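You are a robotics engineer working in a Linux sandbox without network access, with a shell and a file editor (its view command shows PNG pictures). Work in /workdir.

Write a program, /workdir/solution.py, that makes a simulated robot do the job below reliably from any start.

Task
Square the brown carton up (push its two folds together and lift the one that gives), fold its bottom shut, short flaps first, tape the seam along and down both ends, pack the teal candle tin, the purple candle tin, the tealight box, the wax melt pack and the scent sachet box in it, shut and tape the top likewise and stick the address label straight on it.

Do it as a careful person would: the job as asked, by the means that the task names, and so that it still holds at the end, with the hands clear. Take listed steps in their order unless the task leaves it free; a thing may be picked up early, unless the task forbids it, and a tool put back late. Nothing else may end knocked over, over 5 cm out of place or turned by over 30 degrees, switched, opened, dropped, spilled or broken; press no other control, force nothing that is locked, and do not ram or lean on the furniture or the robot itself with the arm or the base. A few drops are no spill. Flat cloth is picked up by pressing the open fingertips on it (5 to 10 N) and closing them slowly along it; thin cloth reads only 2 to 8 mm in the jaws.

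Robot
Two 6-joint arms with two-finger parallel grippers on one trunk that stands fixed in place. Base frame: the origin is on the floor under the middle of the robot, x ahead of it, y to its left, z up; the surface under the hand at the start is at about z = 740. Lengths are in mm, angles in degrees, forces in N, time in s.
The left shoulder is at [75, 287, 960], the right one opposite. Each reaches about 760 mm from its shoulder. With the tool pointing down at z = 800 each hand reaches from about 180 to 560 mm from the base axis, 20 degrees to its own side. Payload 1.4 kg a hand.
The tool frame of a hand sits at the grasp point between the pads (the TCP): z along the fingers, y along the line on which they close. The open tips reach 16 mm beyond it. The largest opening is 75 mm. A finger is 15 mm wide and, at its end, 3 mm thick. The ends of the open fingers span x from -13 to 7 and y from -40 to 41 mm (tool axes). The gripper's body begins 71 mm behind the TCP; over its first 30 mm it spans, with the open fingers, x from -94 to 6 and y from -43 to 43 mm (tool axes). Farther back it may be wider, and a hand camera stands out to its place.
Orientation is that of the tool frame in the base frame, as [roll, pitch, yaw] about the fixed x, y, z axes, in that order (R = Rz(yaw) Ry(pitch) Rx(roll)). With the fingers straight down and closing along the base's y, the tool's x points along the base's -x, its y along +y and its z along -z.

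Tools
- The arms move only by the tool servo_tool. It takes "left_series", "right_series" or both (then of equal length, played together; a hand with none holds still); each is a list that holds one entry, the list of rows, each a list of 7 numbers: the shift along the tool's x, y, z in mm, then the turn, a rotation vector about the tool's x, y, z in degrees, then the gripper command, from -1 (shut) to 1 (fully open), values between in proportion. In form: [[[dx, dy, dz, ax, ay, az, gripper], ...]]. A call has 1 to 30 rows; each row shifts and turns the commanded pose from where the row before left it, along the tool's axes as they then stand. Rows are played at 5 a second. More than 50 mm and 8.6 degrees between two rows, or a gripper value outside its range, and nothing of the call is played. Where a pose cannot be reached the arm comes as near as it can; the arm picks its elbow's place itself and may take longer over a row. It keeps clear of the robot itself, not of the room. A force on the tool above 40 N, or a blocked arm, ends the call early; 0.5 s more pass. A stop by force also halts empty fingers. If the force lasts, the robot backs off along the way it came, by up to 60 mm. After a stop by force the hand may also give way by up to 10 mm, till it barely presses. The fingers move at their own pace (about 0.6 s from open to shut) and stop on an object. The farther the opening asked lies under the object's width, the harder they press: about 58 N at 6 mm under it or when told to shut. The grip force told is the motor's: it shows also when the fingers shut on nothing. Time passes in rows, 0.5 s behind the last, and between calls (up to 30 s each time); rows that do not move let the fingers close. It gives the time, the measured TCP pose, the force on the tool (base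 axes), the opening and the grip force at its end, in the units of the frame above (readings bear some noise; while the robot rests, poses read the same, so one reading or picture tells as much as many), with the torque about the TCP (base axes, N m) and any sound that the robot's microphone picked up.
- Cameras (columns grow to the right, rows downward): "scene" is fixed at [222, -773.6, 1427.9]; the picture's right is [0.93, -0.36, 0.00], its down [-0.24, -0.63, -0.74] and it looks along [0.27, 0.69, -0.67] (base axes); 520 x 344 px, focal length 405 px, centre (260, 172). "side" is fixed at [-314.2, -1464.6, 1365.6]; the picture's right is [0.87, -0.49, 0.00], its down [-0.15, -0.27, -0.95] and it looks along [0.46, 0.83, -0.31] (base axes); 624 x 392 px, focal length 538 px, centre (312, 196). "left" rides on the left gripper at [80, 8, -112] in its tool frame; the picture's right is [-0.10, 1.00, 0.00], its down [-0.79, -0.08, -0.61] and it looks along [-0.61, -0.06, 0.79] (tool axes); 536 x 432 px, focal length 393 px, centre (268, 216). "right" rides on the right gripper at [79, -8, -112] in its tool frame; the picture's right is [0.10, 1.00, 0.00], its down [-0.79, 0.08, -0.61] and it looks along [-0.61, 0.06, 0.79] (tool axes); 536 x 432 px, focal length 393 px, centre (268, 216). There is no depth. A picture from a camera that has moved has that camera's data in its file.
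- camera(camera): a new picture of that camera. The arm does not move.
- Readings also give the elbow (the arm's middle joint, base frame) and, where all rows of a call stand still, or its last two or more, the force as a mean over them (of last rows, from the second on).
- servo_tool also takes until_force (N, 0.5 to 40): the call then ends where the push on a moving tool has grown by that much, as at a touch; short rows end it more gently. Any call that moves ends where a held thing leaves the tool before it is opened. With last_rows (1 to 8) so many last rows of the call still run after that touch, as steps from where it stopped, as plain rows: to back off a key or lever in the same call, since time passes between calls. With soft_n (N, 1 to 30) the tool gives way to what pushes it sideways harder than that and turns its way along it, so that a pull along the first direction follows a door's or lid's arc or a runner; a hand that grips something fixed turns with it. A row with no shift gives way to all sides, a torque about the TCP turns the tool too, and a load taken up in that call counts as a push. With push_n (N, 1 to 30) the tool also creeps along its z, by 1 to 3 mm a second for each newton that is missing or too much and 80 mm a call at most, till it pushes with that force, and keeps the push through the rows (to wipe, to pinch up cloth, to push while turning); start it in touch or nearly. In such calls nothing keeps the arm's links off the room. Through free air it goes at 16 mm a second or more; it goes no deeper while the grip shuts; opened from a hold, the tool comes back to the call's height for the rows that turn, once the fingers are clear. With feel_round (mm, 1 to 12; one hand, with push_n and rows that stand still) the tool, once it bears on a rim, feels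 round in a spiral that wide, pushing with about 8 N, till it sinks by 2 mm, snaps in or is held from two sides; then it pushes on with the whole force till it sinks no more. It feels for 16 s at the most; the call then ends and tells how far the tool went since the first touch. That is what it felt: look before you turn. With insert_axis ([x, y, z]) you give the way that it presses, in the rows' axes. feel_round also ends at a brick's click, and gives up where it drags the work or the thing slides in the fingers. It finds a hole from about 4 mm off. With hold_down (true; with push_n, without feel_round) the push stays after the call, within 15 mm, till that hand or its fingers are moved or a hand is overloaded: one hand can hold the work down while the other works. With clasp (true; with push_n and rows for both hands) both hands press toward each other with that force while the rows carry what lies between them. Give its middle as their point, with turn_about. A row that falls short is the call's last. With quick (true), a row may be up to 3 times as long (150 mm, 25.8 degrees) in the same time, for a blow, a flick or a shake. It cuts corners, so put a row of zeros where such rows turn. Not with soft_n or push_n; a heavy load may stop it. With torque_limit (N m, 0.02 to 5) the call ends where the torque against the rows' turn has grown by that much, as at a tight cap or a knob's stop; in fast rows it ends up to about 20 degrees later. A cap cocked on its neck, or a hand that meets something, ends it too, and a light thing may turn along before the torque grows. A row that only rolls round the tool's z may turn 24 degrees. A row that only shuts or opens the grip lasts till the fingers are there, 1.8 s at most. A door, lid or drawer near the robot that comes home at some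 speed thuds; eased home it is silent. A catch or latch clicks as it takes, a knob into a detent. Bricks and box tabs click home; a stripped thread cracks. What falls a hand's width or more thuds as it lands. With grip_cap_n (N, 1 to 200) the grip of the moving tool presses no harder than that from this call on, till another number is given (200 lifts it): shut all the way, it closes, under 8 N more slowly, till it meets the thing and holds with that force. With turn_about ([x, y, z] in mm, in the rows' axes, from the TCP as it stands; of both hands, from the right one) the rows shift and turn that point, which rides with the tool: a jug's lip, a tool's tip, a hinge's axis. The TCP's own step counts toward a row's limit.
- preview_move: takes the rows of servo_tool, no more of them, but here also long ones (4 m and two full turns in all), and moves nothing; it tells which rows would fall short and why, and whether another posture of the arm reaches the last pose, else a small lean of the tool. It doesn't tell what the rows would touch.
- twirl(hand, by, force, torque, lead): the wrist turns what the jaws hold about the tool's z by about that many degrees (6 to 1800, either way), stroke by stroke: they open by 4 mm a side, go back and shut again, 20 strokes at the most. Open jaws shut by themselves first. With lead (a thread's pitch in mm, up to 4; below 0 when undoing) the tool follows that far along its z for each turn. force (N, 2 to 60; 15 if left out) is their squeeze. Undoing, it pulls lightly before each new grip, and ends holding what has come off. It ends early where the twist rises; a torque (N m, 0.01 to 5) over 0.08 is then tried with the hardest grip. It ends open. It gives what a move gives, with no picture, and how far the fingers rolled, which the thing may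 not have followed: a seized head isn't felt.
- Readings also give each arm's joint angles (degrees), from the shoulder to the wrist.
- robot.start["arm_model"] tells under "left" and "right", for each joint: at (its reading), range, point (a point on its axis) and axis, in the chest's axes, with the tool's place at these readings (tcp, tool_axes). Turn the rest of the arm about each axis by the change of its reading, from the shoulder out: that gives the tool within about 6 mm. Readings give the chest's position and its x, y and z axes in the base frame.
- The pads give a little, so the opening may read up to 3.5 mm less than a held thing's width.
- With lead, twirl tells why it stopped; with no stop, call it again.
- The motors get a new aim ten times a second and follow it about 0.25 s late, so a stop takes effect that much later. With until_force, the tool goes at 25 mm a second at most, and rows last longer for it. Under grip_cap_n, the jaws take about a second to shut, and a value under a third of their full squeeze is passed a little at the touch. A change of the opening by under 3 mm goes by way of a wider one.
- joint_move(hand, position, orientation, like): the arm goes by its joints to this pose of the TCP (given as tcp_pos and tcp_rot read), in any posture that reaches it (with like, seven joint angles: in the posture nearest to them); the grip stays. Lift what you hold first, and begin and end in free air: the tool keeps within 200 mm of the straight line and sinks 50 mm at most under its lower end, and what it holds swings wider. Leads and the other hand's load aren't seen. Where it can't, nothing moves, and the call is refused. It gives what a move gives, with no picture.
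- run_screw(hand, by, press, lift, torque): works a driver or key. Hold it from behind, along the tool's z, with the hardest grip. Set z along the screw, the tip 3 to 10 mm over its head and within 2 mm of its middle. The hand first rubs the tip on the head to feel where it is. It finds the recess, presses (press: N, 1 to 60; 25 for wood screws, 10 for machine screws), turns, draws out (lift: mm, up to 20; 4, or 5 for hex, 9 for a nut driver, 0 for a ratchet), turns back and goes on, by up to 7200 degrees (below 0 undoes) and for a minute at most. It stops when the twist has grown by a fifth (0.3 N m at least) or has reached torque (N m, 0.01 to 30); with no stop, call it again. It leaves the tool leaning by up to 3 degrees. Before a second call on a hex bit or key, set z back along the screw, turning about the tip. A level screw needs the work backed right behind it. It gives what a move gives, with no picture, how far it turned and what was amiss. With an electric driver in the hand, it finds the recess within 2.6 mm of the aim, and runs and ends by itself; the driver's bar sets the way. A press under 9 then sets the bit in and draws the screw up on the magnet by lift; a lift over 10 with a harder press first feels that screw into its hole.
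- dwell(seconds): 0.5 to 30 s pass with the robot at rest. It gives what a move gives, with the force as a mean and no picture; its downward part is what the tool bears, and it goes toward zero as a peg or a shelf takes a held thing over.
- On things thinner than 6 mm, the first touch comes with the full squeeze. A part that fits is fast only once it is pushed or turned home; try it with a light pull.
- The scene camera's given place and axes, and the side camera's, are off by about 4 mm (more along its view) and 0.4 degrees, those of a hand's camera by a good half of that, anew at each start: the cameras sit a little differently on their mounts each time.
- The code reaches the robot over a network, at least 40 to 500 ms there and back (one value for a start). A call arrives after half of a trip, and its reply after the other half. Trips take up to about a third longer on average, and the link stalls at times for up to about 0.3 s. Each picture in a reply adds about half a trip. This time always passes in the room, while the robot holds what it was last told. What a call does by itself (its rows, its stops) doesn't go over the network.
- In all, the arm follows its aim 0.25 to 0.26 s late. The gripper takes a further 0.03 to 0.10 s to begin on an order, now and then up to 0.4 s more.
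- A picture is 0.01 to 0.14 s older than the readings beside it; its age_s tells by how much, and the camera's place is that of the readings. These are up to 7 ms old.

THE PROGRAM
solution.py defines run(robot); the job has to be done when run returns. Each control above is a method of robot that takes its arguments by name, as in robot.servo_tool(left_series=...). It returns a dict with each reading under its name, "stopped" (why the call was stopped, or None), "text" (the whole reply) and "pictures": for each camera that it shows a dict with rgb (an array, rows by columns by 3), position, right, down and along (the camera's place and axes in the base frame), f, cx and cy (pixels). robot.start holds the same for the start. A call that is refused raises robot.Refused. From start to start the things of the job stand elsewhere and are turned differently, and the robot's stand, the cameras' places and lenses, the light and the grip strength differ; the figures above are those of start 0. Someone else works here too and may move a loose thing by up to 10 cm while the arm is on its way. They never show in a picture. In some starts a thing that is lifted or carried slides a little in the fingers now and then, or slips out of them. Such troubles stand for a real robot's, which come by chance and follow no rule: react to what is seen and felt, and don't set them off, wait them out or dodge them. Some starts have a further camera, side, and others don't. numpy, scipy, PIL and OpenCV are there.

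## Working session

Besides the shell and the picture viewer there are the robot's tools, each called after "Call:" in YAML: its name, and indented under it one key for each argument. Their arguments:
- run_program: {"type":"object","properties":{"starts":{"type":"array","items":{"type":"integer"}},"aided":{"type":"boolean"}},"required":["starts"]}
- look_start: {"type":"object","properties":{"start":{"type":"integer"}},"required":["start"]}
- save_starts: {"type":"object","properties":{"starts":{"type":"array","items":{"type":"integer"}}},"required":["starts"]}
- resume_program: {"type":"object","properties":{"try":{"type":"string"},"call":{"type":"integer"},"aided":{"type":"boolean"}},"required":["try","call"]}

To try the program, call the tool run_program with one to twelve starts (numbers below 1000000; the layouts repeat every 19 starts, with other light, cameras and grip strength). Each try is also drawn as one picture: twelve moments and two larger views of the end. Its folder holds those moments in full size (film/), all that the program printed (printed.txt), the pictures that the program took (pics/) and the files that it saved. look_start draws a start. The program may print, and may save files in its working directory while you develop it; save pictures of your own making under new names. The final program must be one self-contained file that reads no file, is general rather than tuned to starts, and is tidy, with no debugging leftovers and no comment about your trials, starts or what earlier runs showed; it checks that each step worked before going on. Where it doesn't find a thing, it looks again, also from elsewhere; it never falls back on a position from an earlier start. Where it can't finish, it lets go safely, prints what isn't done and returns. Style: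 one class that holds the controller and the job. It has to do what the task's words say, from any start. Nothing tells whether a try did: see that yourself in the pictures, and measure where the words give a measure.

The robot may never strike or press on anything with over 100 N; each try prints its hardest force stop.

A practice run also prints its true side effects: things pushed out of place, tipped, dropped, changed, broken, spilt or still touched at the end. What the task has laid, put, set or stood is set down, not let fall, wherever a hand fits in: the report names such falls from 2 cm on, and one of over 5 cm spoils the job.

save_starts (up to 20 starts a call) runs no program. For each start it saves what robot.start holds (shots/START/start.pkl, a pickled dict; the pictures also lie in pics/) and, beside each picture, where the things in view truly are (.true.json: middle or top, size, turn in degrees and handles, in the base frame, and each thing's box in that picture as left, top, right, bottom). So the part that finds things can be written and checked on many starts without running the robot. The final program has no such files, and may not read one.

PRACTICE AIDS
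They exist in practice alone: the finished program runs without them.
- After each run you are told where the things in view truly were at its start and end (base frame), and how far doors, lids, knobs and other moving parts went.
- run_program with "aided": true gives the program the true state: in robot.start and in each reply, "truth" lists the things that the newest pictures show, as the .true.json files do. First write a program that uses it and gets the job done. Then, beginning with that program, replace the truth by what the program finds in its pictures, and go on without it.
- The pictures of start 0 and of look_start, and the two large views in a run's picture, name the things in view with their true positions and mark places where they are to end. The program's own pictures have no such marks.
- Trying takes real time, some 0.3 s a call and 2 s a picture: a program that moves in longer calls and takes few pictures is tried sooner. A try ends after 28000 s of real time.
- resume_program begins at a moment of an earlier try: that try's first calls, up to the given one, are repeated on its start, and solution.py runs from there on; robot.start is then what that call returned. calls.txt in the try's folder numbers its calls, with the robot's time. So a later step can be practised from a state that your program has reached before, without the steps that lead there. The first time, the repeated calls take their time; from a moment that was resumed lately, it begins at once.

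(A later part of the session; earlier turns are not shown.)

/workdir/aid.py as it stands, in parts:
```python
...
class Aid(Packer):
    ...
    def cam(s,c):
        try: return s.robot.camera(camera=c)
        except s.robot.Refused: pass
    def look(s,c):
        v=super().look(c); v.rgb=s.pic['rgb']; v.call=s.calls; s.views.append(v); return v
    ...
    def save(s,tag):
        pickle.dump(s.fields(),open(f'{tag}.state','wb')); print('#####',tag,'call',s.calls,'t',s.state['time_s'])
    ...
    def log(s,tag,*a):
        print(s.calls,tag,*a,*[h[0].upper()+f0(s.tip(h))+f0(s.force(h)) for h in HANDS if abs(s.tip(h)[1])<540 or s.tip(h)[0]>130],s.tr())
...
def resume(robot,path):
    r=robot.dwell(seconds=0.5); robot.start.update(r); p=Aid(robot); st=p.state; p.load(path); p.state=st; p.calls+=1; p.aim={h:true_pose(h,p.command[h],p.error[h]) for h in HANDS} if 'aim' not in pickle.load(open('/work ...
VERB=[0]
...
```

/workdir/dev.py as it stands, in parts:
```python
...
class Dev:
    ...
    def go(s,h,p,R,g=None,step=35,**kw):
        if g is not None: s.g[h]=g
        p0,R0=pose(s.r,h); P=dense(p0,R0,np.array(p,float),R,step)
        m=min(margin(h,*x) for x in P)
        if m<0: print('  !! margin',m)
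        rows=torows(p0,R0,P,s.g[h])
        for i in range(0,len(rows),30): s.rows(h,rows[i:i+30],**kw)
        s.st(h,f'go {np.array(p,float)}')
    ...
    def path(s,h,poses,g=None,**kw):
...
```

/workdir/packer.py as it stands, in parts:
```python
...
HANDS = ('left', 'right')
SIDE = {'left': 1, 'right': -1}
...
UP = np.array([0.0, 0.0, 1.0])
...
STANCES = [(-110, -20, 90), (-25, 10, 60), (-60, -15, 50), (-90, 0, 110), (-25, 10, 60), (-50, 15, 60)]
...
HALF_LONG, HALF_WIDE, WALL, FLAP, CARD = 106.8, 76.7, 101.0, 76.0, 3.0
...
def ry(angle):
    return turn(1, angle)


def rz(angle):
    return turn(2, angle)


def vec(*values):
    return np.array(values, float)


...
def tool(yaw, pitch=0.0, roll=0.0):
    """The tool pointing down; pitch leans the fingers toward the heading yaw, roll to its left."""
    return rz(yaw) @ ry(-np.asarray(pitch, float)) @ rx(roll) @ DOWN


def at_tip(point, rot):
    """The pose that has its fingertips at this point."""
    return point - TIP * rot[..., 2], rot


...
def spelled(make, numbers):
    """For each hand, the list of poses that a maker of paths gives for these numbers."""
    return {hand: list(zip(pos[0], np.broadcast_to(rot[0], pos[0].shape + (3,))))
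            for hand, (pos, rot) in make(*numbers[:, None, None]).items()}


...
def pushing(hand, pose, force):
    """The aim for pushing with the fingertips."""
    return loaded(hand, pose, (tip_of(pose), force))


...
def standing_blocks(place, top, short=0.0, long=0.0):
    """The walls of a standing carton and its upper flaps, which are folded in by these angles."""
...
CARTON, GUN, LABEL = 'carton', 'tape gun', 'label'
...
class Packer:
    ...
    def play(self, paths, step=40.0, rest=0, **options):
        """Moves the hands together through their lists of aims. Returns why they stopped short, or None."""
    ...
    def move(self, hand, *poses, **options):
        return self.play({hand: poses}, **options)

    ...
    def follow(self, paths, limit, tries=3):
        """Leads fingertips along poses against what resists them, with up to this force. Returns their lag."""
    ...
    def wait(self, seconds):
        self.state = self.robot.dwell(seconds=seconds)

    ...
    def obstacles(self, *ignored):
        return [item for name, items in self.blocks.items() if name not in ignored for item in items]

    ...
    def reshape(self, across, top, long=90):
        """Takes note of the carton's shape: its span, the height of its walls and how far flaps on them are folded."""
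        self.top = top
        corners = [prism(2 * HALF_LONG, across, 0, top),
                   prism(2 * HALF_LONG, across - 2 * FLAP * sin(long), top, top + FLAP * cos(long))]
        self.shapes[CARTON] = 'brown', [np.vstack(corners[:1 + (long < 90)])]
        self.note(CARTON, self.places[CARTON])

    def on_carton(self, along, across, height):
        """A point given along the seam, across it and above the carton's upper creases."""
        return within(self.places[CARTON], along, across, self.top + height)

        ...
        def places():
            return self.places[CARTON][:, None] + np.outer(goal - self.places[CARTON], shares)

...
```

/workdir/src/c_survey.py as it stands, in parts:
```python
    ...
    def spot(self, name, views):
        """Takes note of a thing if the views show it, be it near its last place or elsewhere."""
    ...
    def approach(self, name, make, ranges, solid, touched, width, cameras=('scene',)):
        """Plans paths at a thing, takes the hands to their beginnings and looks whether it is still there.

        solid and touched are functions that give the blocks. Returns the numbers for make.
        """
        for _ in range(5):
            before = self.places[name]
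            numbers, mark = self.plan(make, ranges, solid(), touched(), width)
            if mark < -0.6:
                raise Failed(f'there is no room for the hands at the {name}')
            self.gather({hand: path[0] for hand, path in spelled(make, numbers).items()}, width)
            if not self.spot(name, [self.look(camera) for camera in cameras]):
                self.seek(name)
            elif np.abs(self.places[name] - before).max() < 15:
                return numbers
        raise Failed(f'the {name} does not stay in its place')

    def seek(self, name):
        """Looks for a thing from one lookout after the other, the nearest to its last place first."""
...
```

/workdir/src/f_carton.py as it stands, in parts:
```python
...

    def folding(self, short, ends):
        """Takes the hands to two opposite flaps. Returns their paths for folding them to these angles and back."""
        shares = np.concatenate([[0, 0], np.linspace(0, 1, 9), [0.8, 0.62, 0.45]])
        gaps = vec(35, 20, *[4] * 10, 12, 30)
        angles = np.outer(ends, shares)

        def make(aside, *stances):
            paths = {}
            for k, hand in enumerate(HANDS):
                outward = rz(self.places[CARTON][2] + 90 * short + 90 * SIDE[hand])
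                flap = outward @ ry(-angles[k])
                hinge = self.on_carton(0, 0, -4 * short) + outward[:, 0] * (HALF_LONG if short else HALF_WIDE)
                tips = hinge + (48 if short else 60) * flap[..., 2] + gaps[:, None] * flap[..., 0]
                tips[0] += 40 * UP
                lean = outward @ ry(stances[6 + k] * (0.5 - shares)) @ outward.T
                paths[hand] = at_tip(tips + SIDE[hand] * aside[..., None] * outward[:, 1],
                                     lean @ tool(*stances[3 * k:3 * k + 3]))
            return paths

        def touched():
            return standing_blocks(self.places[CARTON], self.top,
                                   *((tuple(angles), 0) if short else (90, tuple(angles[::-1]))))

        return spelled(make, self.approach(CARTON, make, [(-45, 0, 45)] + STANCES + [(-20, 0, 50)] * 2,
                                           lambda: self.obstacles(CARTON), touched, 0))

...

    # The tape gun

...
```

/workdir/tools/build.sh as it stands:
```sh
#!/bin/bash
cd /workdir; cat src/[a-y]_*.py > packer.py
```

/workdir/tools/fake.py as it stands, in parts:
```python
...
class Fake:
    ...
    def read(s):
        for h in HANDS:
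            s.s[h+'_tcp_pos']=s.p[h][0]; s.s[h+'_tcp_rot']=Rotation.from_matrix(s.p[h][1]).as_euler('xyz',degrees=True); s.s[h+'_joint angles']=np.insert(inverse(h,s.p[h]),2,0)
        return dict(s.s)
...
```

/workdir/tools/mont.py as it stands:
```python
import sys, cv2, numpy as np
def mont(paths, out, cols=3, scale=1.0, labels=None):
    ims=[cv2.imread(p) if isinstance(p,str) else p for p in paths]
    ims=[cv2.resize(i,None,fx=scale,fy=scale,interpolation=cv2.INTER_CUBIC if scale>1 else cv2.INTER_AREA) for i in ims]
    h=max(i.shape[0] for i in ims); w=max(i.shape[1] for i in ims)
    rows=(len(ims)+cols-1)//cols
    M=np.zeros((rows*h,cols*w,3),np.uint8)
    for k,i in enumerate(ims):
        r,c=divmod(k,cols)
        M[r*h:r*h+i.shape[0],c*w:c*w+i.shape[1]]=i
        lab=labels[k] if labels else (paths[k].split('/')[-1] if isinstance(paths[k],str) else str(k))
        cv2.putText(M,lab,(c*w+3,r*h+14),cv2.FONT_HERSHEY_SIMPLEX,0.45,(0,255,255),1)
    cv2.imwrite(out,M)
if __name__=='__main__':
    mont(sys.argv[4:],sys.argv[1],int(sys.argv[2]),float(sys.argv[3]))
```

```bash
cd /workdir; cut -c1-220 runs/046_start17/log.txt; ls runs/046_start17/pics; python3 tools/mont.py view/a.png 3 1.0 $(ls runs/046_start17/pics/*scene.png | tail -10 | head -9)
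```

```text
165 plan folding 0.26 [ -2. -58.  27.  12.  10.  35.  10.  12.  12.] 0.9s
    why left slack 9@12 q[49. 49. 48. 56. 98. -7.]; solid 74 robot ball -1 moment 8; touched 3 1 ball -42 moment 10; gap 21@12
    why right slack 32@0 q[ -5.  23.  74.  53.  67. -10.]; solid 96 robot ball -1 moment 0; touched 3 5 ball -13 moment 9; gap 21@12
168 spot carton (465 -154 -65) moved (4 -7 0) 0.97 0.65 err (-7 4 2)
188 held 5 L(435 -79 875)(3 -9 6) R(503 -227 872)(-2 6 10) C(410 -194 866)y-68t90 kw=87 lbf=158 lw=93 rbf=146 rw=93
189 let go L(439 -87 955)(-1 1 -2) R(499 -219 958)(-3 0 -2) C(407 -190 866)y-68t90 kw=88 lbf=96 lw=92 rbf=88 rw=92
##### short call 189 t 353.1
189 plan folding 0.53 [ 27.   8.  22. -60.  -8.  25.  19.   2.   4.] 0.7s
192 spot carton (470 -153 -68) moved (4 2 -3) 0.91 0.88 err (-8 6 -0)
    194 L(534 -98 973)lag(1.1 -0.8 4.4)(3 -1 -0) R(381 -159 976)lag(3.8 1.0 1.1)(-3 -1 -1) C(400 -193 867)y-65t90 kw=91 lbf=96 lw=89 rbf=88 rw=89
    195 L(531 -100 973)lag(-6.2 -4.1 7.8)(4 0 1) R(390 -156 974)lag(10.2 3.1 3.5)(-5 -2 -2) C(402 -191 866)y-65t90 fbf=7 kbf=5 kw=91 lbf=96 lw=89 rbf=88 rw=89
    196 L(529 -101 976)lag(-11.8 -5.8 8.6)(8 -1 -1) R(391 -155 975)lag(14.6 4.4 5.8)(-5 -2 -1) C(402 -190 866)y-65t90 fbf=9 kbf=6 kw=91 lbf=96 lw=89 rbf=88 rw=89
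    197 L(526 -102 977)lag(-14.5 -5.9 8.2)(8 -1 -0) R(393 -155 975)lag(17.2 5.3 7.8)(-4 -3 0) C(402 -191 866)y-65t89 fbf=10 kbf=8 kw=91 lbf=96 lw=89 rbf=88 rw=89
3 ['(524 -103 977)', '(396 -153 977)']
    199 L(518 -105 976)lag(-18.8 -7.3 6.6)(4 3 -0) R(401 -151 973)lag(22.6 7.0 9.8)(-7 -3 0) C(399 -193 866)y-63t90 fbf=22 kbf=13 kw=92 lbf=96 lw=88 rbf=88 rw=88
    200 L(516 -106 975)lag(-21.9 -7.4 5.9)(9 1 0) R(403 -151 972)lag(25.8 8.6 12.7)(-5 -3 1) C(398 -194 867)y-63t90 fbf=23 kbf=13 kw=93 lbf=96 lw=87 rbf=88 rw=87
4 ['(513 -107 974)', '(407 -149 974)']
    202 L(504 -112 974)lag(-22.9 -5.2 1.2)(8 1 1) R(420 -145 973)lag(21.4 8.2 10.1)(-7 -2 -0) C(389 -200 866)y-62t90 fbf=40 kbf=16 kw=93 lbf=96 lw=87 rbf=88 rw=87
    203 L(502 -112 973)lag(-21.3 -3.7 -1.8)(3 4 1) R(423 -143 974)lag(15.4 6.2 6.1)(-6 -3 1) C(387 -201 866)y-62t90 fbf=42 kbf=16 kw=93 lbf=96 lw=88 rbf=88 rw=88
    204 L(500 -111 970)lag(-17.9 -2.8 -2.4)(7 0 1) R(423 -143 972)lag(9.9 4.7 3.2)(-3 -2 3) C(385 -202 866)y-62t90 fbf=44 kbf=16 kw=93 lbf=96 lw=87 rbf=88 rw=87
5 ['(503 -111 969)', '(417 -145 969)']
    206 L(479 -116 956)lag(-2.7 -0.4 4.2)(4 -3 0) R(433 -138 965)lag(3.8 1.7 0.6)(-2 -1 -1) C(355 -224 866)y-58t90 fbf=20 kbf=4 kw=93 lbf=96 lw=87 rbf=88 rw=87
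    207 L(490 -115 961)lag(3.0 -0.3 5.9)(1 -2 -1) R(429 -140 964)lag(0.6 0.0 -0.9)(-1 0 -1) C(355 -224 866)y-58t90 fbf=20 kbf=4 kw=93 lbf=96 lw=87 rbf=88 rw=87
    208 L(495 -114 963)lag(3.0 -0.6 5.5)(1 -1 0) R(426 -142 962)lag(0.1 -0.1 -0.7)(-0 -0 -1) C(355 -224 866)y-58t90 fbf=20 kbf=4 kw=93 lbf=96 lw=87 rbf=88 rw=87
6 ['(495 -114 962)', '(426 -142 962)']
    210 L(488 -118 954)lag(2.4 -0.6 5.0)(0 -0 -0) R(430 -140 953)lag(3.0 0.8 -0.3)(-2 -1 -1) C(355 -224 866)y-58t90 fbf=20 kbf=4 kw=93 lbf=96 lw=87 rbf=88 rw=87
7 ['(487 -117 954)', '(433 -139 954)']
    212 L(481 -120 943)lag(2.2 -0.7 5.4)(3 -2 0) R(440 -136 944)lag(2.3 0.5 -0.5)(-0 -0 1) C(355 -224 866)y-58t90 fbf=20 kbf=4 kw=93 lbf=96 lw=87 rbf=88 rw=87
8 ['(481 -120 944)', '(439 -137 944)']
    214 L(479 -121 935)lag(0.9 -0.9 3.3)(-2 3 -1) R(444 -134 933)lag(1.5 -0.0 -0.9)(-3 -1 -1) C(354 -225 866)y-58t90 fbf=20 kbf=4 kw=93 lbf=96 lw=87 rbf=88 rw=87
9 ['(477 -121 933)', '(443 -135 933)']
    216 L(477 -123 926)lag(-0.8 0.4 -2.0)(0 1 1) R(444 -134 922)lag(2.0 0.1 -1.9)(0 -1 1) C(352 -227 866)y-58t90 fbf=20 kbf=4 kw=93 lbf=96 lw=87 rbf=88 rw=87
    217 L(475 -121 920)lag(-0.6 -0.0 -0.9)(-0 1 -1) R(445 -134 921)lag(2.0 0.2 -2.0)(0 -1 1) C(351 -227 866)y-58t90 fbf=20 kbf=4 kw=93 lbf=96 lw=87 rbf=88 rw=87
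10 ['(476 -122 921)', '(444 -134 921)']
199_scene.json
199_scene.png
203_scene.json
203_scene.png
229_scene.json
229_scene.png
230_scene.json
230_scene.png
235_scene.json
235_scene.png
238_scene.json
238_scene.png
242_scene.json
242_scene.png
246_scene.json
246_scene.png
248_scene.json
248_scene.png
250_scene.json
250_scene.png
252_scene.json
252_scene.png
255_scene.json
255_scene.png
```

View /workdir/view/a.png

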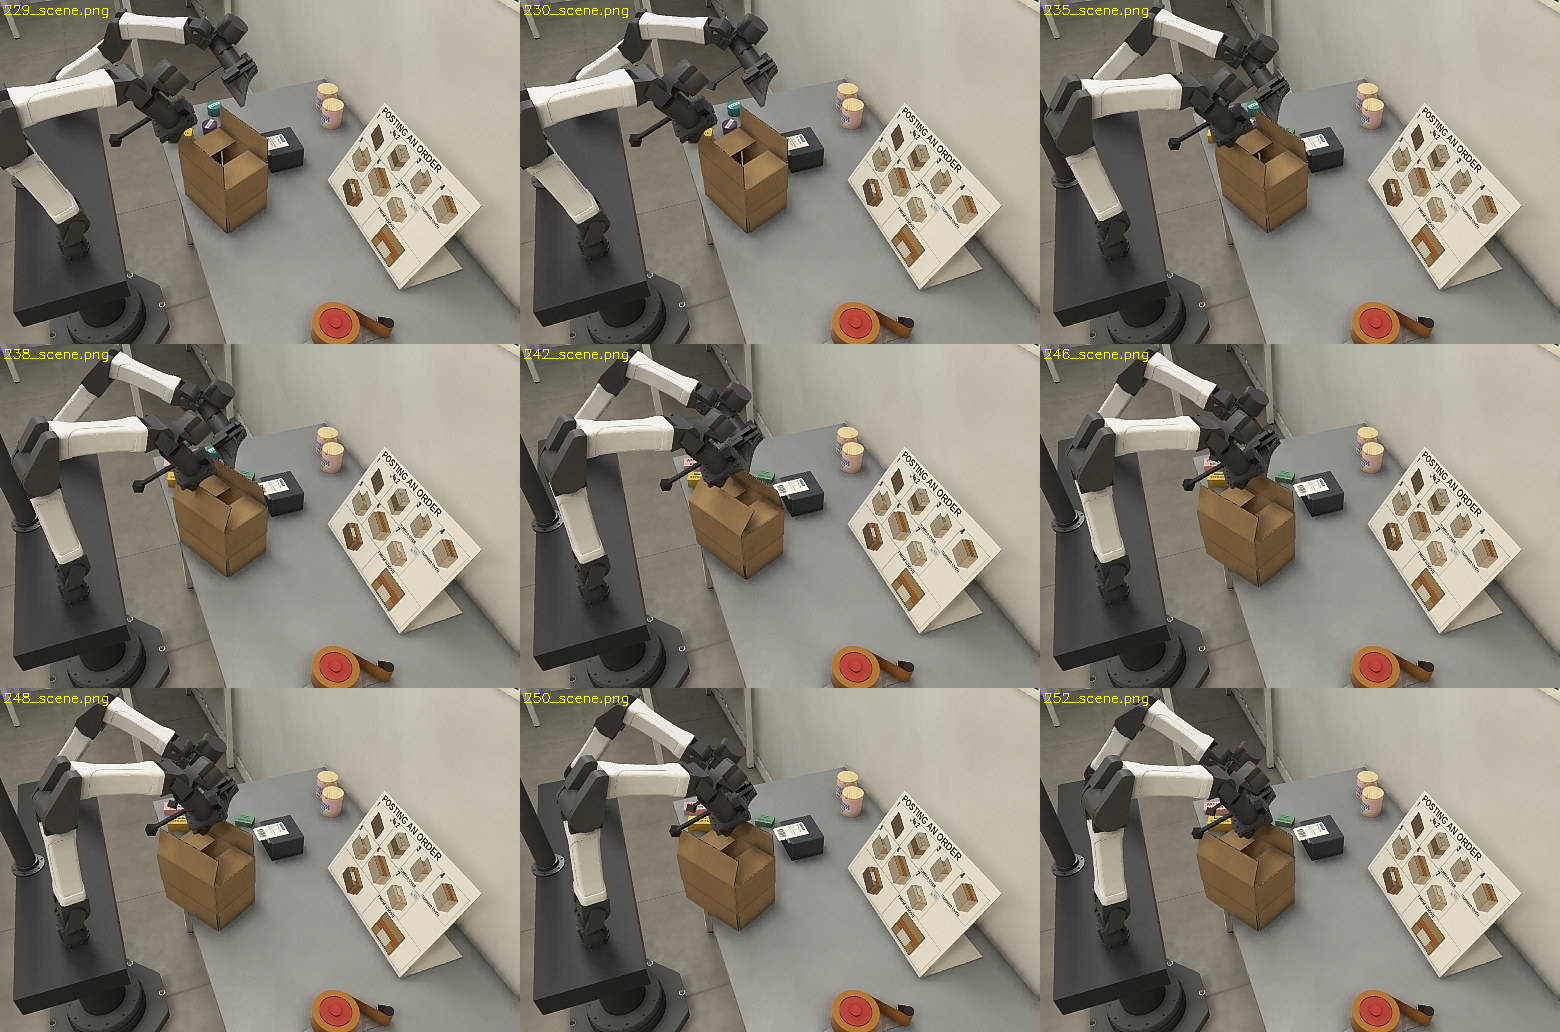

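```bash
cd /workdir; for d in runs/02[2-9]_* runs/03[0-1]_*; do if [ -f $d/log.txt ] && grep -q "kbf=" $d/log.txt; then echo "== $d"; grep -E "kbf=|fbf=" $d/log.txt | cut -c1-190 | head -14; fi; done
```

```text
== runs/023_start9
5 slid L (216 -3 913) (0 -0 -2) R (400 -217 910) (1 0 -1) C(257 -147 866)y-49t90 fbf=0 kbf=-0 lbf=68 ltf=-0 lw=87 rbf=64 rtf=-0 rw=87
8 at 0.0 L (387 -32 969) (4 -2 2) R (237 -161 970) (1 -0 1) C(257 -147 866)y-49t90 fbf=0 kbf=-0 ktf=0 kw=93 lbf=68 lw=87 rbf=64 rw=87
9 at 0.0 L (373 -44 968) (3 -2 2) R (250 -149 969) (-1 -1 -2) C(257 -147 866)y-49t90 fbf=0 kbf=-0 ktf=0 kw=93 lbf=68 lw=87 rbf=64 rw=87
10 at 15.0 L (369 -48 967) (6 -0 2) R (256 -144 967) (-3 -3 -1) C(258 -147 866)y-50t90 fbf=4 kbf=3 ktf=1 kw=91 lbf=68 lw=89 rbf=64 rw=89
11 at 30.0 L (368 -52 962) (8 3 4) R (256 -141 960) (-4 -5 1) C(258 -148 866)y-50t90 fbf=6 kbf=5 ktf=1 kw=90 lbf=69 lw=90 rbf=64 rw=90
12 at 45.0 L (367 -55 960) (10 8 10) R (253 -141 951) (-10 -8 8) C(258 -149 866)y-50t90 fbf=6 ftf=2 kbf=6 ktf=0 kw=90 lbf=68 lw=90 rbf=64 rw=90
13 at 60.0 L (370 -56 955) (12 14 20) R (253 -141 942) (-13 -12 15) C(258 -149 866)y-50t90 fbf=6 ftf=2 kbf=6 ktf=1 kw=90 lbf=68 lw=90 rbf=64 rw=90
14 at 75.0 L (371 -57 947) (11 19 26) R (250 -144 929) (-15 -13 20) C(257 -149 866)y-50t90 fbf=7 ftf=2 kbf=6 kw=90 lbf=68 lw=90 rbf=64 rw=90
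15 at 90.0 L (383 -56 945) (2 1 4) R (239 -156 917) (-1 -2 -2) C(257 -154 866)y-49t90 fbf=4 ftf=2 kbf=6 ktf=0 kw=90 lbf=68 lw=90 rbf=64 rw=90
16 at 67.5 L (366 -52 940) (9 17 5) R (249 -151 930) (-13 -15 -6) C(253 -161 879)y-44t95 fbf=6 ftf=1 kbf=7 kw=90 lbf=68 lw=90 rbf=64 rw=90
17 at 45.0 L (366 -50 973) (0 6 0) R (253 -152 968) (-3 -4 -3) C(256 -161 916)y-44t96 fbf=2 ftf=1 kbf=6 kw=90 lbf=68 lw=90 rbf=64 rw=90
18 done L (366 -50 973) (0 6 0) R (253 -152 968) (-3 -4 -3) C(256 -161 916)y-44t96 fbf=2 ftf=1 kbf=6 kw=90 lbf=68 lw=90 rbf=64 rw=90
== runs/024_start9
3 at 66 L (256 -65 935) (2 -2 1) R (335 -160 939) (-1 -1 2) C(257 -147 866)y-49t90 fbf=0 kbf=-0 kw=93 lbf=69 ltf=-0 lw=87 rbf=64 rw=87
4 at 100 L (259 -65 909) (-1 1 3) R (333 -158 911) (1 0 3) C(257 -147 866)y-49t90 fbf=-0 kbf=-0 kw=93 lbf=103 ltf=-0 lw=87 rbf=95 rw=87
5 at 130 L (251 -58 887) (1 1 3) R (338 -165 888) (-2 1 3) C(257 -147 866)y-49t90 fbf=-0 kbf=-0 kw=93 lbf=135 ltf=-0 lw=87 rbf=122 rw=87
6 held L (251 -59 887) (-0 0 4) R (338 -165 888) (-1 1 3) C(257 -147 866)y-49t90 fbf=-0 kbf=-0 kw=93 lbf=136 ltf=-0 lw=87 rbf=123 rw=87
7 at 90 L (259 -69 917) (1 -1 1) R (335 -158 920) (-2 -1 -0) C(257 -147 866)y-49t90 fbf=-0 kbf=-0 kw=93 lbf=94 ltf=-0 lw=87 rbf=86 rw=87
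8 at 50 L (249 -59 946) (0 1 -2) R (344 -169 949) (-3 -1 -1) C(257 -147 866)y-49t90 fbf=-0 kbf=-0 kw=93 lbf=93 ltf=-0 lw=87 rbf=74 rw=87
9 at 100 L (253 -62 909) (-1 1 3) R (337 -161 910) (4 0 3) C(257 -147 866)y-49t90 fbf=-0 kbf=-0 kw=93 lbf=106 ltf=-0 lw=87 rbf=98 rw=87
10 at 130 L (249 -58 887) (-1 2 4) R (342 -168 889) (1 2 3) C(257 -147 866)y-49t90 fbf=-0 kw=93 lbf=137 ltf=-0 lw=87 rbf=127 rtf=-0 rw=87
11 at 90 L (257 -69 916) (2 -2 1) R (336 -158 920) (-2 -1 -0) C(257 -146 866)y-49t90 fbf=-0 kbf=-0 kw=93 lbf=95 ltf=-0 lw=87 rbf=85 rw=87
12 at 50 L (249 -59 946) (0 1 -2) R (344 -169 950) (-3 -0 -1) C(257 -146 866)y-49t90 fbf=-0 kbf=-0 kw=93 lbf=82 ltf=-0 lw=87 rbf=75 rw=87
13 at 100 L (252 -60 907) (-3 4 2) R (338 -162 909) (3 0 4) C(257 -146 866)y-49t90 fbf=-0 kbf=-0 kw=93 lbf=111 ltf=-0 lw=87 rbf=100 rw=87
14 at 130 L (249 -58 885) (0 -0 2) R (344 -170 889) (0 0 4) C(257 -146 866)y-49t90 fbf=-0 kw=93 lbf=138 ltf=-0 lw=87 rbf=130 rtf=-0 rw=87
15 at 145 L (245 -52 877) (0 0 1) R (349 -175 879) (-2 0 3) C(257 -146 866)y-49t90 fbf=-0 kw=93 lbf=151 ltf=-0 lw=87 rbf=145 rtf=-0 rw=87
16 at 160 L (242 -49 875) (-0 -1 2) R (351 -176 877) (0 0 2) C(257 -146 866)y-49t90 fbf=-0 kw=93 lbf=155 ltf=-0 lw=87 rbf=151 rtf=-0 rw=87
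== runs/025_start9
3 at 66 L (254 -63 937) (0 -0 0) R (337 -161 940) (0 1 -0) C(257 -147 866)y-49t90 fbf=0 kbf=-0 kw=93 lbf=68 ltf=-0 lw=87 rbf=64 rw=87
4 at 100 L (258 -66 910) (0 -0 3) R (334 -157 911) (-0 -0 2) C(256 -148 866)y-49t90 fbf=-0 kbf=-0 kw=93 lbf=102 ltf=-0 lw=87 rbf=95 rw=87
5 at 130 L (250 -58 888) (-1 1 3) R (339 -165 888) (1 2 2) C(256 -148 866)y-49t90 fbf=-0 kbf=-0 kw=93 lbf=136 ltf=-0 lw=87 rbf=124 rw=87
6 held 1 L (250 -58 888) (-0 0 4) R (339 -165 888) (0 1 3) C(257 -148 866)y-49t90 fbf=-0 kbf=-0 kw=93 lbf=136 ltf=-0 lw=87 rbf=124 rw=87
7 at 90 L (258 -69 917) (-0 0 0) R (335 -158 919) (-2 -1 -1) C(257 -148 866)y-49t90 fbf=-0 kbf=-0 kw=93 lbf=94 ltf=-0 lw=87 rbf=86 rw=87
8 at 50 L (249 -59 956) (1 0 -2) R (344 -169 959) (-1 0 0) C(257 -148 866)y-49t90 fbf=-0 kbf=-0 kw=93 lbf=82 ltf=-0 lw=87 rbf=75 rw=87
9 rest L (249 -59 956) (0 -0 -1) R (344 -169 959) (-1 0 -1) C(257 -148 866)y-49t90 fbf=-0 kbf=-0 kw=93 lbf=82 ltf=-0 lw=87 rbf=75 rw=87
10 at 100 L (256 -66 912) (-0 1 3) R (335 -159 912) (4 1 2) C(257 -148 866)y-49t90 fbf=-0 kbf=-0 kw=93 lbf=101 ltf=-0 lw=87 rbf=95 rw=87
11 at 130 L (249 -58 887) (-1 1 3) R (341 -166 888) (1 1 3) C(257 -148 866)y-49t90 fbf=-0 kbf=-0 kw=93 lbf=137 ltf=-0 lw=87 rbf=126 rw=87
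12 held 1 L (249 -58 887) (-0 0 3) R (341 -166 888) (0 1 3) C(257 -148 866)y-49t90 fbf=-0 kbf=-0 kw=93 lbf=137 ltf=-0 lw=87 rbf=126 rw=87
13 at 90 L (258 -69 918) (2 -4 1) R (336 -158 920) (-1 -0 0) C(257 -147 866)y-49t90 fbf=-0 kbf=-0 kw=93 lbf=94 ltf=-0 lw=87 rbf=85 rw=87
14 at 50 L (249 -59 956) (-0 -1 -1) R (344 -168 960) (-3 -0 -2) C(257 -147 866)y-49t90 fbf=-0 kbf=-0 kw=93 lbf=83 ltf=-0 lw=87 rbf=76 rw=87
15 rest L (249 -59 957) (0 -0 -1) R (344 -168 960) (-2 -0 -1) C(257 -147 866)y-49t90 fbf=-0 kbf=-0 kw=93 lbf=83 ltf=-0 lw=87 rbf=76 rw=87
16 at 100 L (256 -66 912) (-1 -0 2) R (336 -159 912) (2 -0 1) C(257 -147 866)y-49t90 fbf=-0 kbf=-0 kw=92 lbf=101 ltf=-0 lw=88 rbf=95 rw=88
== runs/026_start9
4 at 40 L (367 -55 961) (8 6 5) R (259 -138 953) (-7 -7 5) C(260 -148 866)y-50t90 fbf=12 ftf=1 kbf=9 kw=90 lbf=82 lw=90 rbf=75 rw=90
11 held L (252 -59 890) (-1 1 3) R (342 -168 881) (-0 2 3) C(259 -145 866)y-45t90 fbf=1 kw=92 lbf=130 ltf=-0 lw=88 rbf=136 rtf=-0 rw=88
17 at 40 L (363 -57 962) (7 5 6) R (260 -138 953) (-7 -7 3) C(259 -147 866)y-45t90 fbf=14 ftf=1 kbf=15 kw=91 lbf=82 lw=89 rbf=83 rw=89
24 held L (252 -56 887) (-0 -1 14) R (343 -170 878) (-1 1 2) C(264 -146 866)y-41t90 fbf=2 kbf=0 kw=91 lbf=133 ltf=-0 lw=89 rbf=139 rw=89
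31 at 40 L (361 -58 963) (3 8 3) R (261 -138 953) (-7 -7 4) C(262 -149 866)y-41t90 fbf=13 ftf=1 kbf=18 kw=91 lbf=82 lw=89 rbf=85 rw=89
38 held L (262 -42 894) (-1 -3 27) R (350 -169 877) (-0 3 4) C(277 -135 866)y-44t92 fbf=-3 kbf=19 kw=87 lbf=119 lw=93 rbf=142 rtf=0 rw=93
44 at 40 L (359 -59 962) (7 3 5) R (263 -136 956) (-5 -6 5) C(266 -148 866)y-42t90 fbf=12 ftf=0 kbf=27 kw=91 lbf=82 lw=89 rbf=86 rw=89
46 at 60 L (361 -58 950) (8 10 12) R (259 -138 935) (-7 -9 7) C(264 -147 866)y-44t90 fbf=11 ftf=-1 kbf=28 kw=91 lbf=82 lw=89 rbf=86 rw=89
47 at 75 L (355 -65 935) (6 6 8) R (259 -136 919) (-7 -8 4) C(267 -144 866)y-44t91 fbf=2 ftf=-4 kbf=67 kw=91 lbf=88 lw=89 rbf=89 rw=89
48 at 90 L (349 -71 922) (5 6 9) R (268 -128 909) (-4 -4 4) C(275 -135 866)y-44t91 fbf=1 ftf=-2 kbf=90 kw=92 lbf=90 lw=88 rbf=90 rw=88
50 held L (344 -76 922) (2 3 6) R (270 -128 909) (-4 -4 3) C(277 -134 866)y-44t91 fbf=1 ftf=-2 kbf=90 kw=91 lbf=90 lw=89 rbf=90 rw=89
51 rest L (372 -46 982) (-4 3 -1) R (258 -148 980) (1 -1 0) C(263 -152 867)y-44t90 fbf=2 kbf=48 ktf=8 kw=90 lbf=86 lw=90 rbf=87 rw=90
== runs/027_start9
3 at 40 L (362 -57 962) (8 4 7) R (261 -135 955) (-7 -6 4) C(257 -146 866)y-49t90 fbf=18 ftf=1 kbf=16 kw=93 lbf=94 lw=87 rbf=93 rw=87
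4 at 60 L (357 -67 948) (8 5 6) R (271 -126 942) (-5 -5 6) C(255 -147 866)y-49t90 fbf=48 ftf=2 kbf=36 kw=93 lbf=94 lw=87 rbf=93 rw=87
5 at 75 L (361 -70 937) (8 6 10) R (273 -124 927) (-5 -4 7) C(250 -152 866)y-49t90 fbf=77 ftf=8 kbf=32 kw=93 lbf=94 lw=87 rbf=93 rw=87
6 at 90 L (352 -71 922) (5 7 8) R (283 -117 918) (-5 -5 12) C(238 -164 866)y-47t90 fbf=90 ftf=9 kbf=16 kw=93 lbf=94 lw=87 rbf=92 rw=87
7 held L (352 -71 922) (5 6 10) R (283 -117 918) (-4 -6 12) C(238 -164 866)y-47t90 fbf=90 ftf=8 kbf=16 kw=93 lbf=94 lw=87 rbf=92 rw=87
8 rest L (371 -46 982) (-4 2 -1) R (258 -146 979) (-0 1 -1) C(236 -171 866)y-47t90 fbf=48 ftf=1 kbf=16 kw=92 lbf=93 ltf=-0 lw=88 rbf=88 rw=88
== runs/028_start9
4   lag 3 [-0. -1. -1.] [ 1.  0. -4.] L (235 -44 960) (-2 3 -1) R (359 -185 959) (-2 -1 -1) C(257 -147 866)y-49t90 fbf=0 kbf=-0 kw=93 lbf=68 ltf=-0 lw=87 rbf=64 rw=87
5   lag 1 [-0. -1. -2.] [ 1.  0. -5.] L (244 -53 954) (-1 3 -2) R (349 -174 953) (3 1 0) C(257 -147 866)y-49t90 fbf=0 kbf=-0 kw=93 lbf=68 ltf=-0 lw=87 rbf=64 rw=87
6   lag 1 [-0. -0. -1.] [ 1.  1. -7.] L (251 -62 942) (-2 3 -1) R (341 -165 943) (2 1 -0) C(257 -147 866)y-49t90 fbf=0 kbf=-0 kw=93 lbf=68 ltf=-0 lw=87 rbf=64 rw=87
7   lag 2 [ 0. -2. -3.] [ 1.  1. -6.] L (255 -65 929) (-2 4 1) R (337 -161 928) (1 -1 2) C(257 -147 866)y-49t90 fbf=-0 kbf=-0 kw=93 lbf=77 ltf=-0 lw=87 rbf=76 rw=87
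8   lag 2 [ 1. -3. -6.] [ 1.  1. -8.] L (257 -68 914) (-1 2 2) R (335 -158 913) (2 -1 2) C(257 -147 866)y-49t90 fbf=-0 kbf=-0 kw=93 lbf=102 ltf=-0 lw=87 rbf=93 rw=87
9   lag 10 [-0. -1. -5.] [  1.   2. -13.] L (261 -75 900) (0 -0 2) R (338 -159 899) (-0 -0 4) C(257 -147 866)y-48t90 fbf=-0 kbf=-0 kw=93 lbf=117 ltf=-0 lw=87 rbf=109 rw=87
10   lag 7 [-1.  2. -2.] [  1.   1. -10.] L (259 -73 898) (0 -1 2) R (338 -159 897) (0 -1 3) C(257 -147 866)y-48t90 fbf=-0 kbf=-0 kw=93 lbf=120 ltf=-0 lw=87 rbf=112 rw=87
11   lag 2 [-2.  3. -0.] [ 0.  1. -9.] L (257 -69 897) (1 -3 3) R (338 -159 897) (1 -0 4) C(257 -147 866)y-48t90 fbf=-0 kbf=-0 kw=93 lbf=123 ltf=-0 lw=87 rbf=112 rw=87
12   lag 3 [-2.  2. -3.] [  1.   1. -11.] L (253 -62 886) (2 -4 2) R (341 -164 884) (-1 1 4) C(257 -147 866)y-48t90 fbf=-0 kw=93 lbf=141 ltf=-0 lw=87 rbf=128 rtf=-0 rw=87
13   lag 7 [-3.  3. -2.] [  2.  -1. -10.] L (245 -54 873) (2 -2 3) R (344 -170 872) (-2 1 2) C(257 -146 866)y-48t90 fbf=-0 kw=93 lbf=159 ltf=-0 lw=87 rbf=143 rtf=-0 rw=87
14   lag 6 [-3.  3. -1.] [ 3. -2. -8.] L (245 -54 873) (2 -5 3) R (345 -171 872) (-1 2 2) C(257 -146 867)y-48t90 fbf=-0 kw=93 lbf=159 ltf=-0 lw=87 rbf=144 rtf=-0 rw=87
15   lag 2 [-3.  4.  0.] [ 3. -2. -8.] L (244 -53 873) (3 -5 3) R (348 -173 873) (-4 1 1) C(256 -146 867)y-48t90 fbf=-0 kw=93 lbf=160 ltf=-0 lw=87 rbf=148 rtf=-0 rw=87
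16 held 2.2063355415635786 L (244 -53 873) (3 -4 2) R (348 -173 873) (-3 2 1) C(256 -146 867)y-48t90 fbf=-0 kw=93 lbf=160 ltf=-0 lw=87 rbf=149 rtf=-0 rw=87
17 short L (249 -58 957) (1 -1 -1) R (345 -168 961) (-2 -0 -1) C(257 -146 866)y-48t90 fbf=-0 kbf=-0 kw=92 lbf=97 ltf=-0 lw=88 rbf=90 rw=88
== runs/029_start9
4 down L (280 -52 940) (-0 1 6) R (335 -561 964) (-1 2 -1) C(257 -147 866)y-48t90 fbf=75 ftf=2 kbf=63 kw=93 lbf=97 rbf=92 rtf=-0 rw=87
6 down L (279 -51 920) (-1 3 21) R (335 -561 964) (-2 1 -1) C(256 -150 866)y-48t90 fbf=90 ftf=2 kbf=90 kw=93 lbf=97 rbf=92 rtf=-0 rw=87
12 gun 21.8 L (279 -51 921) (-2 2 22) R (450 -599 844) (-0 -0 -6) C(256 -150 866)y-48t90 G(478 -565 855)t3 fbf=90 kbf=90 kw=93 lbf=97 lw=87 rbf=92 rw=87
16 before L (279 -51 921) (-2 2 22) R (447 -221 1043) (2 0 -3) C(256 -150 866)y-48t90 G(441 -246 1002)t88 fbf=90 kbf=90 kw=93 lbf=97 lw=87 rbf=92 rw=87
19 wall [-8.  4.  3.] L (279 -51 920) (-2 3 24) R (430 -202 1041) (6 -4 -3) C(256 -150 866)y-48t90 G(427 -230 1001)t89 fbf=90 kbf=90 kw=93 lbf=97 lw=87 rbf=92 rw=87
22 up [-11.   2.   5.] L (277 -49 919) (-3 2 23) R (430 -200 1095) (3 -3 -5) C(255 -147 867)y-48t89 G(426 -228 1055)t89 fbf=90 kbf=90 kw=93 lbf=97 lw=87 rbf=92 rw=87
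25 top [ 4.  4. -4.] L (279 -51 921) (-2 4 22) R (356 -118 1113) (1 -1 2) C(256 -150 866)y-48t90 G(355 -147 1076)t89 fbf=90 kbf=90 kw=93 lbf=97 lw=87 rbf=92 rw=87
== runs/030_start9
3 lifted [ 4.  4. -4.] L (249 -11 945) (-0 -1 -1) R (355 -118 1113) (2 -0 2) C(250 -143 866)y-51t90 G(354 -146 1076)t89 fbf=90 kbf=90 kw=93 lbf=97 ltf=-0 lw=87 rbf=92
7 held [ 4.  4. -4.] L (353 -48 919) (2 0 16) R (355 -118 1113) (0 -1 2) C(249 -143 866)y-51t90 G(354 -146 1076)t89 fbf=90 kbf=90 ktf=2 kw=93 lbf=97 rbf=92 rw=87
11 top [ 5.  2. -0.] L (353 -48 919) (1 -0 15) R (185 75 1086) (1 -2 -5) C(249 -143 866)y-51t90 G(193 37 1059)t90 fbf=90 kbf=90 ktf=2 kw=93 lbf=97 rbf=91 rw=87
14 down [-0.  0.  0.] L (353 -48 919) (1 -0 17) R (176 81 1073) (1 -2 -4) C(249 -143 866)y-51t90 G(186 40 1053)t89 fbf=90 kbf=90 ktf=2 kw=93 lbf=97 rbf=91 rw=87
15 lean 45 L (353 -48 919) (2 1 14) R (183 91 1052) (-8 10 24) C(250 -143 866)y-51t90 G(188 48 1045)t90 fbf=90 kbf=90 ktf=3 kw=93 lbf=97 rbf=91 rw=87
16 lean 35 L (353 -48 919) (0 1 16) R (201 68 1073) (-8 9 23) C(250 -143 866)y-50t90 G(203 29 1057)t90 fbf=90 kbf=90 ktf=3 kw=93 lbf=97 rbf=91 rw=87
17 lean 25 L (354 -47 919) (1 2 15) R (225 41 1087) (-6 4 20) C(251 -142 866)y-50t90 G(224 5 1066)t90 fbf=90 kbf=90 ktf=4 kw=93 lbf=97 rbf=91 rw=87
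18 lean 15 L (355 -46 919) (3 3 16) R (251 14 1097) (-5 1 16) C(252 -142 866)y-50t90 G(245 -18 1068)t89 fbf=90 kbf=90 ktf=4 kw=93 lbf=97 rbf=91 rw=87
19 lean 5 L (355 -46 919) (1 3 17) R (274 -11 1097) (-3 0 9) C(252 -141 866)y-51t90 G(264 -38 1065)t88 fbf=90 kbf=90 ktf=4 kw=93 lbf=97 rbf=91 rw=87
21 cut [ -2.  -2. -14.] L (355 -46 919) (1 3 17) R (274 -11 1097) (-3 0 9) C(252 -141 866)y-51t90 G(264 -38 1065)t88 fbf=90 kbf=90 ktf=4 kw=93 lbf=97 rbf=91 rw=87
25 away [13. 11. -6.] L (354 -48 919) (-0 0 16) R (219 35 1050) (1 -3 -5) C(253 -147 866)y-49t90 G(212 -2 1018)t78 fbf=90 kbf=90 ktf=1 kw=93 rbf=91 rtf=-0 rw=87
== runs/031_start9
5 top L (354 -46 918) (-1 0 14) R (199 57 1094) (0 -3 -6) C(256 -149 866)y-48t90 G(205 20 1064)t88 fbf=90 ftf=2 kbf=90 kw=93 lbf=97 lw=87 rbf=91 rtf=-0 rw=87
6 corner L (354 -46 918) (0 0 14) R (200 54 1067) (-2 3 -1) C(256 -149 866)y-48t90 G(205 17 1041)t89 fbf=90 ftf=2 kbf=90 kw=93 lbf=97 lw=87 rbf=91 rtf=-0 rw=87
7 down -40 [ 5. -3. -1.] L (354 -46 918) (-1 0 14) R (200 54 1048) (-2 1 -3) C(256 -149 866)y-48t90 G(205 17 1021)t89 fbf=90 ftf=2 kbf=90 kw=93 lbf=97 lw=87 rbf=91 rtf=-0 rw=87
8 down -60 [ 9. -1. -4.] L (354 -46 918) (-1 -0 14) R (199 55 1031) (-3 2 0) C(256 -149 866)y-48t90 G(205 18 1005)t89 fbf=90 ftf=2 kbf=90 kw=93 lbf=97 lw=87 rbf=91 rtf=-0 rw=87
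10 lean 25 L (354 -46 918) (-1 0 14) R (215 42 1043) (-6 7 4) C(256 -149 866)y-48t90 G(217 9 1012)t91 fbf=90 ftf=2 kbf=90 kw=93 lbf=97 lw=87 rbf=91 rtf=-0 rw=87
11 lean 18 L (354 -46 918) (-1 -0 14) R (230 29 1053) (-4 8 2) C(256 -149 866)y-48t90 G(230 0 1018)t92 fbf=90 ftf=2 kbf=90 kw=92 lbf=97 lw=88 rbf=91 rtf=-0 rw=88
12 lean 12 L (354 -46 918) (-1 0 14) R (244 16 1061) (-5 4 4) C(256 -149 866)y-48t90 G(242 -9 1023)t93 fbf=90 ftf=2 kbf=90 kw=92 lbf=97 lw=88 rbf=91 rtf=-0 rw=88
13 lean 6 L (354 -46 918) (0 1 13) R (258 3 1065) (-6 4 7) C(257 -149 866)y-48t90 G(253 -18 1025)t94 fbf=90 ftf=2 kbf=90 kw=92 lbf=97 lw=88 rbf=91 rtf=-0 rw=88
14 lean 0 L (355 -46 918) (0 1 13) R (272 -11 1068) (-5 4 7) C(257 -149 866)y-48t90 G(265 -28 1027)t95 fbf=90 ftf=2 kbf=90 kw=92 lbf=97 lw=88 rbf=91 rtf=-0 rw=88
16 away L (354 -46 918) (0 -0 14) R (225 29 1046) (-1 -1 -4) C(257 -149 866)y-48t90 G(222 1 1007)t89 fbf=90 ftf=2 kbf=90 kw=92 lbf=97 lw=88 rbf=91 rtf=-0 rw=88
19 away L (354 -46 918) (-0 1 14) R (226 25 1131) (0 -1 -6) C(257 -149 866)y-48t90 G(223 -3 1093)t88 fbf=90 kbf=90 kw=92 lbf=97 lw=88 rbf=91 rw=88
```

```bash
cd /workdir; python3 - <<'E'
import re
s=open('src/f_carton.py').read()
a=s.index('    def folding(self'); b=s.index('    # The tape gun')
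s=s[:a]+'''    def folding(self, short, starts, ends, radii, asides):
        """Takes the free hands to two opposite flaps. Returns their paths for folding them and for letting them go.

        For the left and the right flap there are the angles from and to which it goes and the finger's distance
        from its crease. asides is the range for where along the creases the fingers push.
        """
        shares = np.concatenate([[0, 0], np.linspace(0, 1, 9), [0.8, 0.62, 0.45]])
        gaps = vec(35, 20, *[4] * 10, 12, 30)
        angles = np.array([start + (end - start) * shares for start, end in zip(starts, ends)])

        def make(aside, *stances):
            paths = {}
            for k, hand in enumerate(HANDS):
                outward = rz(self.places[CARTON][2] + 90 * short + 90 * SIDE[hand])
                flap = outward @ ry(-angles[k])
                hinge = self.on_carton(0, 0, -4 * short) + outward[:, 0] * (HALF_LONG if short else HALF_WIDE)
                tips = hinge + radii[k] * flap[..., 2] + gaps[:, None] * flap[..., 0]
                tips[0] += (100 - radii[k]) * UP
                lean = outward @ ry(stances[6 + k] * (0.5 - shares) * (ends[k] > starts[k])) @ outward.T
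                paths[hand] = at_tip(tips + SIDE[hand] * aside[..., None] * outward[:, 1],
                                     lean @ tool(*stances[3 * k:3 * k + 3]))
            return {hand: path for hand, path in paths.items() if hand not in self.holding}

        def touched():
            return standing_blocks(self.places[CARTON], self.top,
                                   *((tuple(angles), 0) if short else (90, tuple(angles[::-1]))))

        self.blocks[CARTON] = standing_blocks(self.places[CARTON], self.top,
                                              *((starts, 0) if short else (90, starts[::-1])))
        return spelled(make, self.approach(CARTON, make, [asides] + STANCES + [(-20, 0, 50)] * 2,
                                           lambda: self.obstacles(CARTON), touched, 0))

    def fold(self, paths):
        """Folds flaps along their paths."""
        self.play({hand: path[1:3] for hand, path in paths.items()}, step=15)
        lag = self.follow({hand: path[3:11] for hand, path in paths.items()}, 12)
        self.log('held', round(lag))

    def keep_down(self, hand, path, force):
        """Presses on a folded flap, which also keeps the carton from sliding."""
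        self.move(hand, pushing(hand, path[10], -force * UP), step=5)
        self.holding.add(hand)

    def let_go(self, paths):
        self.play({hand: path[10:] for hand, path in paths.items()}, step=10)
        self.holding -= set(paths)
        self.log('let go')

    def shut_short_flaps(self, packed):
        """Folds the short flaps far in and holds them for a while, so that they spring back to level.

        The goods stop the left one too early for that. Returns the paths of the hand that stays on it.
        """
        paths = self.folding(True, (0, 0), (135 if packed else 155, 155), (48, 48),
                             (-45, -40, -35) if packed else (-45, 0, 45))
        self.fold(paths)
        self.wait(15)
        if not packed:
            return self.let_go(paths)
        self.keep_down('left', paths['left'], 12)
        self.let_go({'right': paths.pop('right')})
        return paths

    def shut_long_flaps(self, pinning):
        """Folds the near and then the far long flap, while the other hand holds the carton. They spring half open."""
        near = self.folding(False, (0, 0), (0, 90), (42, 62), (-45, 0, 45))
        self.fold(near)
        self.keep_down('right', near['right'], 20)
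        self.let_go(pinning or {'left': near['left']})
        far = self.folding(False, (0, 90), (90, 90), (60, 60), (0, 55, 75))
        self.fold(far)
        self.wait(8)
        self.let_go({**near, **far})
        self.reshape(2 * HALF_WIDE, self.top, 50)

'''+s[b:]
open('src/f_carton.py','w').write(s)
s=open('src/c_survey.py').read()
s=s.replace('''            if not self.spot(name, [self.look(camera) for camera in cameras]):
                self.seek(name)
            elif''','''            if name == CARTON and self.holding:
                return numbers
            if not self.spot(name, [self.look(camera) for camera in cameras]):
                self.seek(name)
            elif''')
open('src/c_survey.py','w').write(s)
E
cat > solution.py <<'E'
import sys; sys.path.insert(0,'/workdir')
from aid import *
@main
def run(robot):
    p=resume(robot,'046_start17/short'); VERB[0]=1
    p.shut_long_flaps(None); p.cam('scene'); p.save('shut')
E
tools/build.sh
```

```text
(no output)
```

Call:
resume_program:
  try: "046_start17"
  call: 189
  aided: true

```text
start 17: the program ran to its end; ended at 420 s after 40 calls; force stops 0; side effects: none; picture: runs/047_start17/film.png
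truly, at the start (base frame, mm): brown carton middle [523.0, -275.0, 742.0], turned -90.0 degrees; candle tin middle [574.0, -93.0, 759.0], turned 18.0 degrees; brown carton inside top [478.0, -275.0, 818.0], turned -90.0 degrees; candle tin middle [519.0, 170.0, 759.0], turned 50.0 degrees; tealight box middle [378.0, 59.0, 758.0], turned 87.0 degrees; wax melt pack middle [459.0, -36.0, 752.0], turned -107.0 degrees; scent sachet box middle [629.0, 112.0, 751.0], turned 145.0 degrees; address label middle [666.0, -40.0, 815.0], turned -90.0 degrees; brown carton left bottom flap middle [438.0, -245.0, 748.0], turned to 0.0 degrees (shut 90.0, open 0.0); brown carton front bottom flap middle [434.0, -275.0, 742.0], turned to 0.0 degrees (shut 90.0, open 0.0); brown carton left wall middle [523.0, -245.0, 748.0], turned to 2.0 degrees (shut 90.0, open 0.0); brown carton back bottom flap middle [434.0, -425.0, 751.0], turned to 0.0 degrees (shut 90.0, open 0.0); brown carton left top flap middle [608.0, -245.0, 748.0], turned to 0.0 degrees (shut 90.0, open 0.0); brown carton right bottom flap middle [438.0, -455.0, 744.0], turned to -0.0 degrees (shut 90.0, open 0.0); brown carton back wall middle [523.0, -425.0, 751.0], turned to 178.0 degrees (shut 90.0, open 0.0); brown carton front top flap middle [612.0, -275.0, 742.0], turned to 0.0 degrees (shut 90.0, open 0.0)
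truly, at the end (base frame, mm): brown carton middle [393.0, -190.0, 866.0], turned -66.0 degrees; candle tin middle [564.0, 274.0, 759.0], turned 19.0 degrees; candle tin middle [519.0, 170.0, 759.0], turned 50.0 degrees; tealight box middle [413.0, 164.0, 758.0], turned 160.0 degrees; wax melt pack middle [422.0, 262.0, 752.0], turned -14.0 degrees; scent sachet box middle [629.0, 112.0, 751.0], turned 145.0 degrees; address label middle [666.0, -40.0, 815.0], turned -90.0 degrees; brown carton front bottom flap middle [421.0, -178.0, 939.0], turned to 53.6 degrees (shut 90.0, open 0.0); brown carton back bottom flap middle [507.0, -143.0, 940.0], turned to 52.9 degrees (shut 90.0, open 0.0); brown carton left bottom flap middle [436.0, -98.0, 909.0], turned to 95.7 degrees (shut 90.0, open 0.0); brown carton left wall middle [422.0, -63.0, 866.0], turned to 88.9 degrees (shut 90.0, open 0.0); brown carton back wall middle [535.0, -131.0, 866.0], turned to 91.1 degrees (shut 90.0, open 0.0); brown carton right bottom flap middle [492.0, -223.0, 914.0], turned to 87.9 degrees (shut 90.0, open 0.0); brown carton right wall middle [507.0, -258.0, 866.0], turned to 88.9 degrees (shut 90.0, open 0.0); brown carton left top flap middle [422.0, -63.0, 781.0], turned to -0.0 degrees (shut 90.0, open 0.0); brown carton front top flap middle [399.0, -188.0, 777.0], turned to 8.2 degrees (shut 90.0, open 0.0)
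truly, parts that move: brown carton left bottom flap turns from 90 (shut) to 0 (open) degrees: 0 at the start, 0 to 157.8 on the way, 95.7 at the end; brown carton front bottom flap turns from 90 (shut) to 0 (open) degrees: 0 at the start, -1.5 to 90.8 on the way, 53.6 at the end; brown carton left wall turns from 90 (shut) to 0 (open) degrees: 2 at the start, 2 to 92.4 on the way, 88.9 at the end; brown carton back bottom flap turns from 90 (shut) to 0 (open) degrees: 0 at the start, -3.2 to 90.6 on the way, 52.9 at the end; brown carton left top flap turns from 90 (shut) to 0 (open) degrees: 0 at the start, 0 to 0 on the way, -0 at the end; brown carton right bottom flap turns from 90 (shut) to 0 (open) degrees: -0 at the start, -0 to 143.2 on the way, 87.9 at the end; brown carton back wall turns from 90 (shut) to 0 (open) degrees: 178 at the start, 87.6 to 178 on the way, 91.1 at the end; brown carton front top flap turns from 90 (shut) to 0 (open) degrees: 0 at the start, 0 to 18.7 on the way, 8.2 at the end
```

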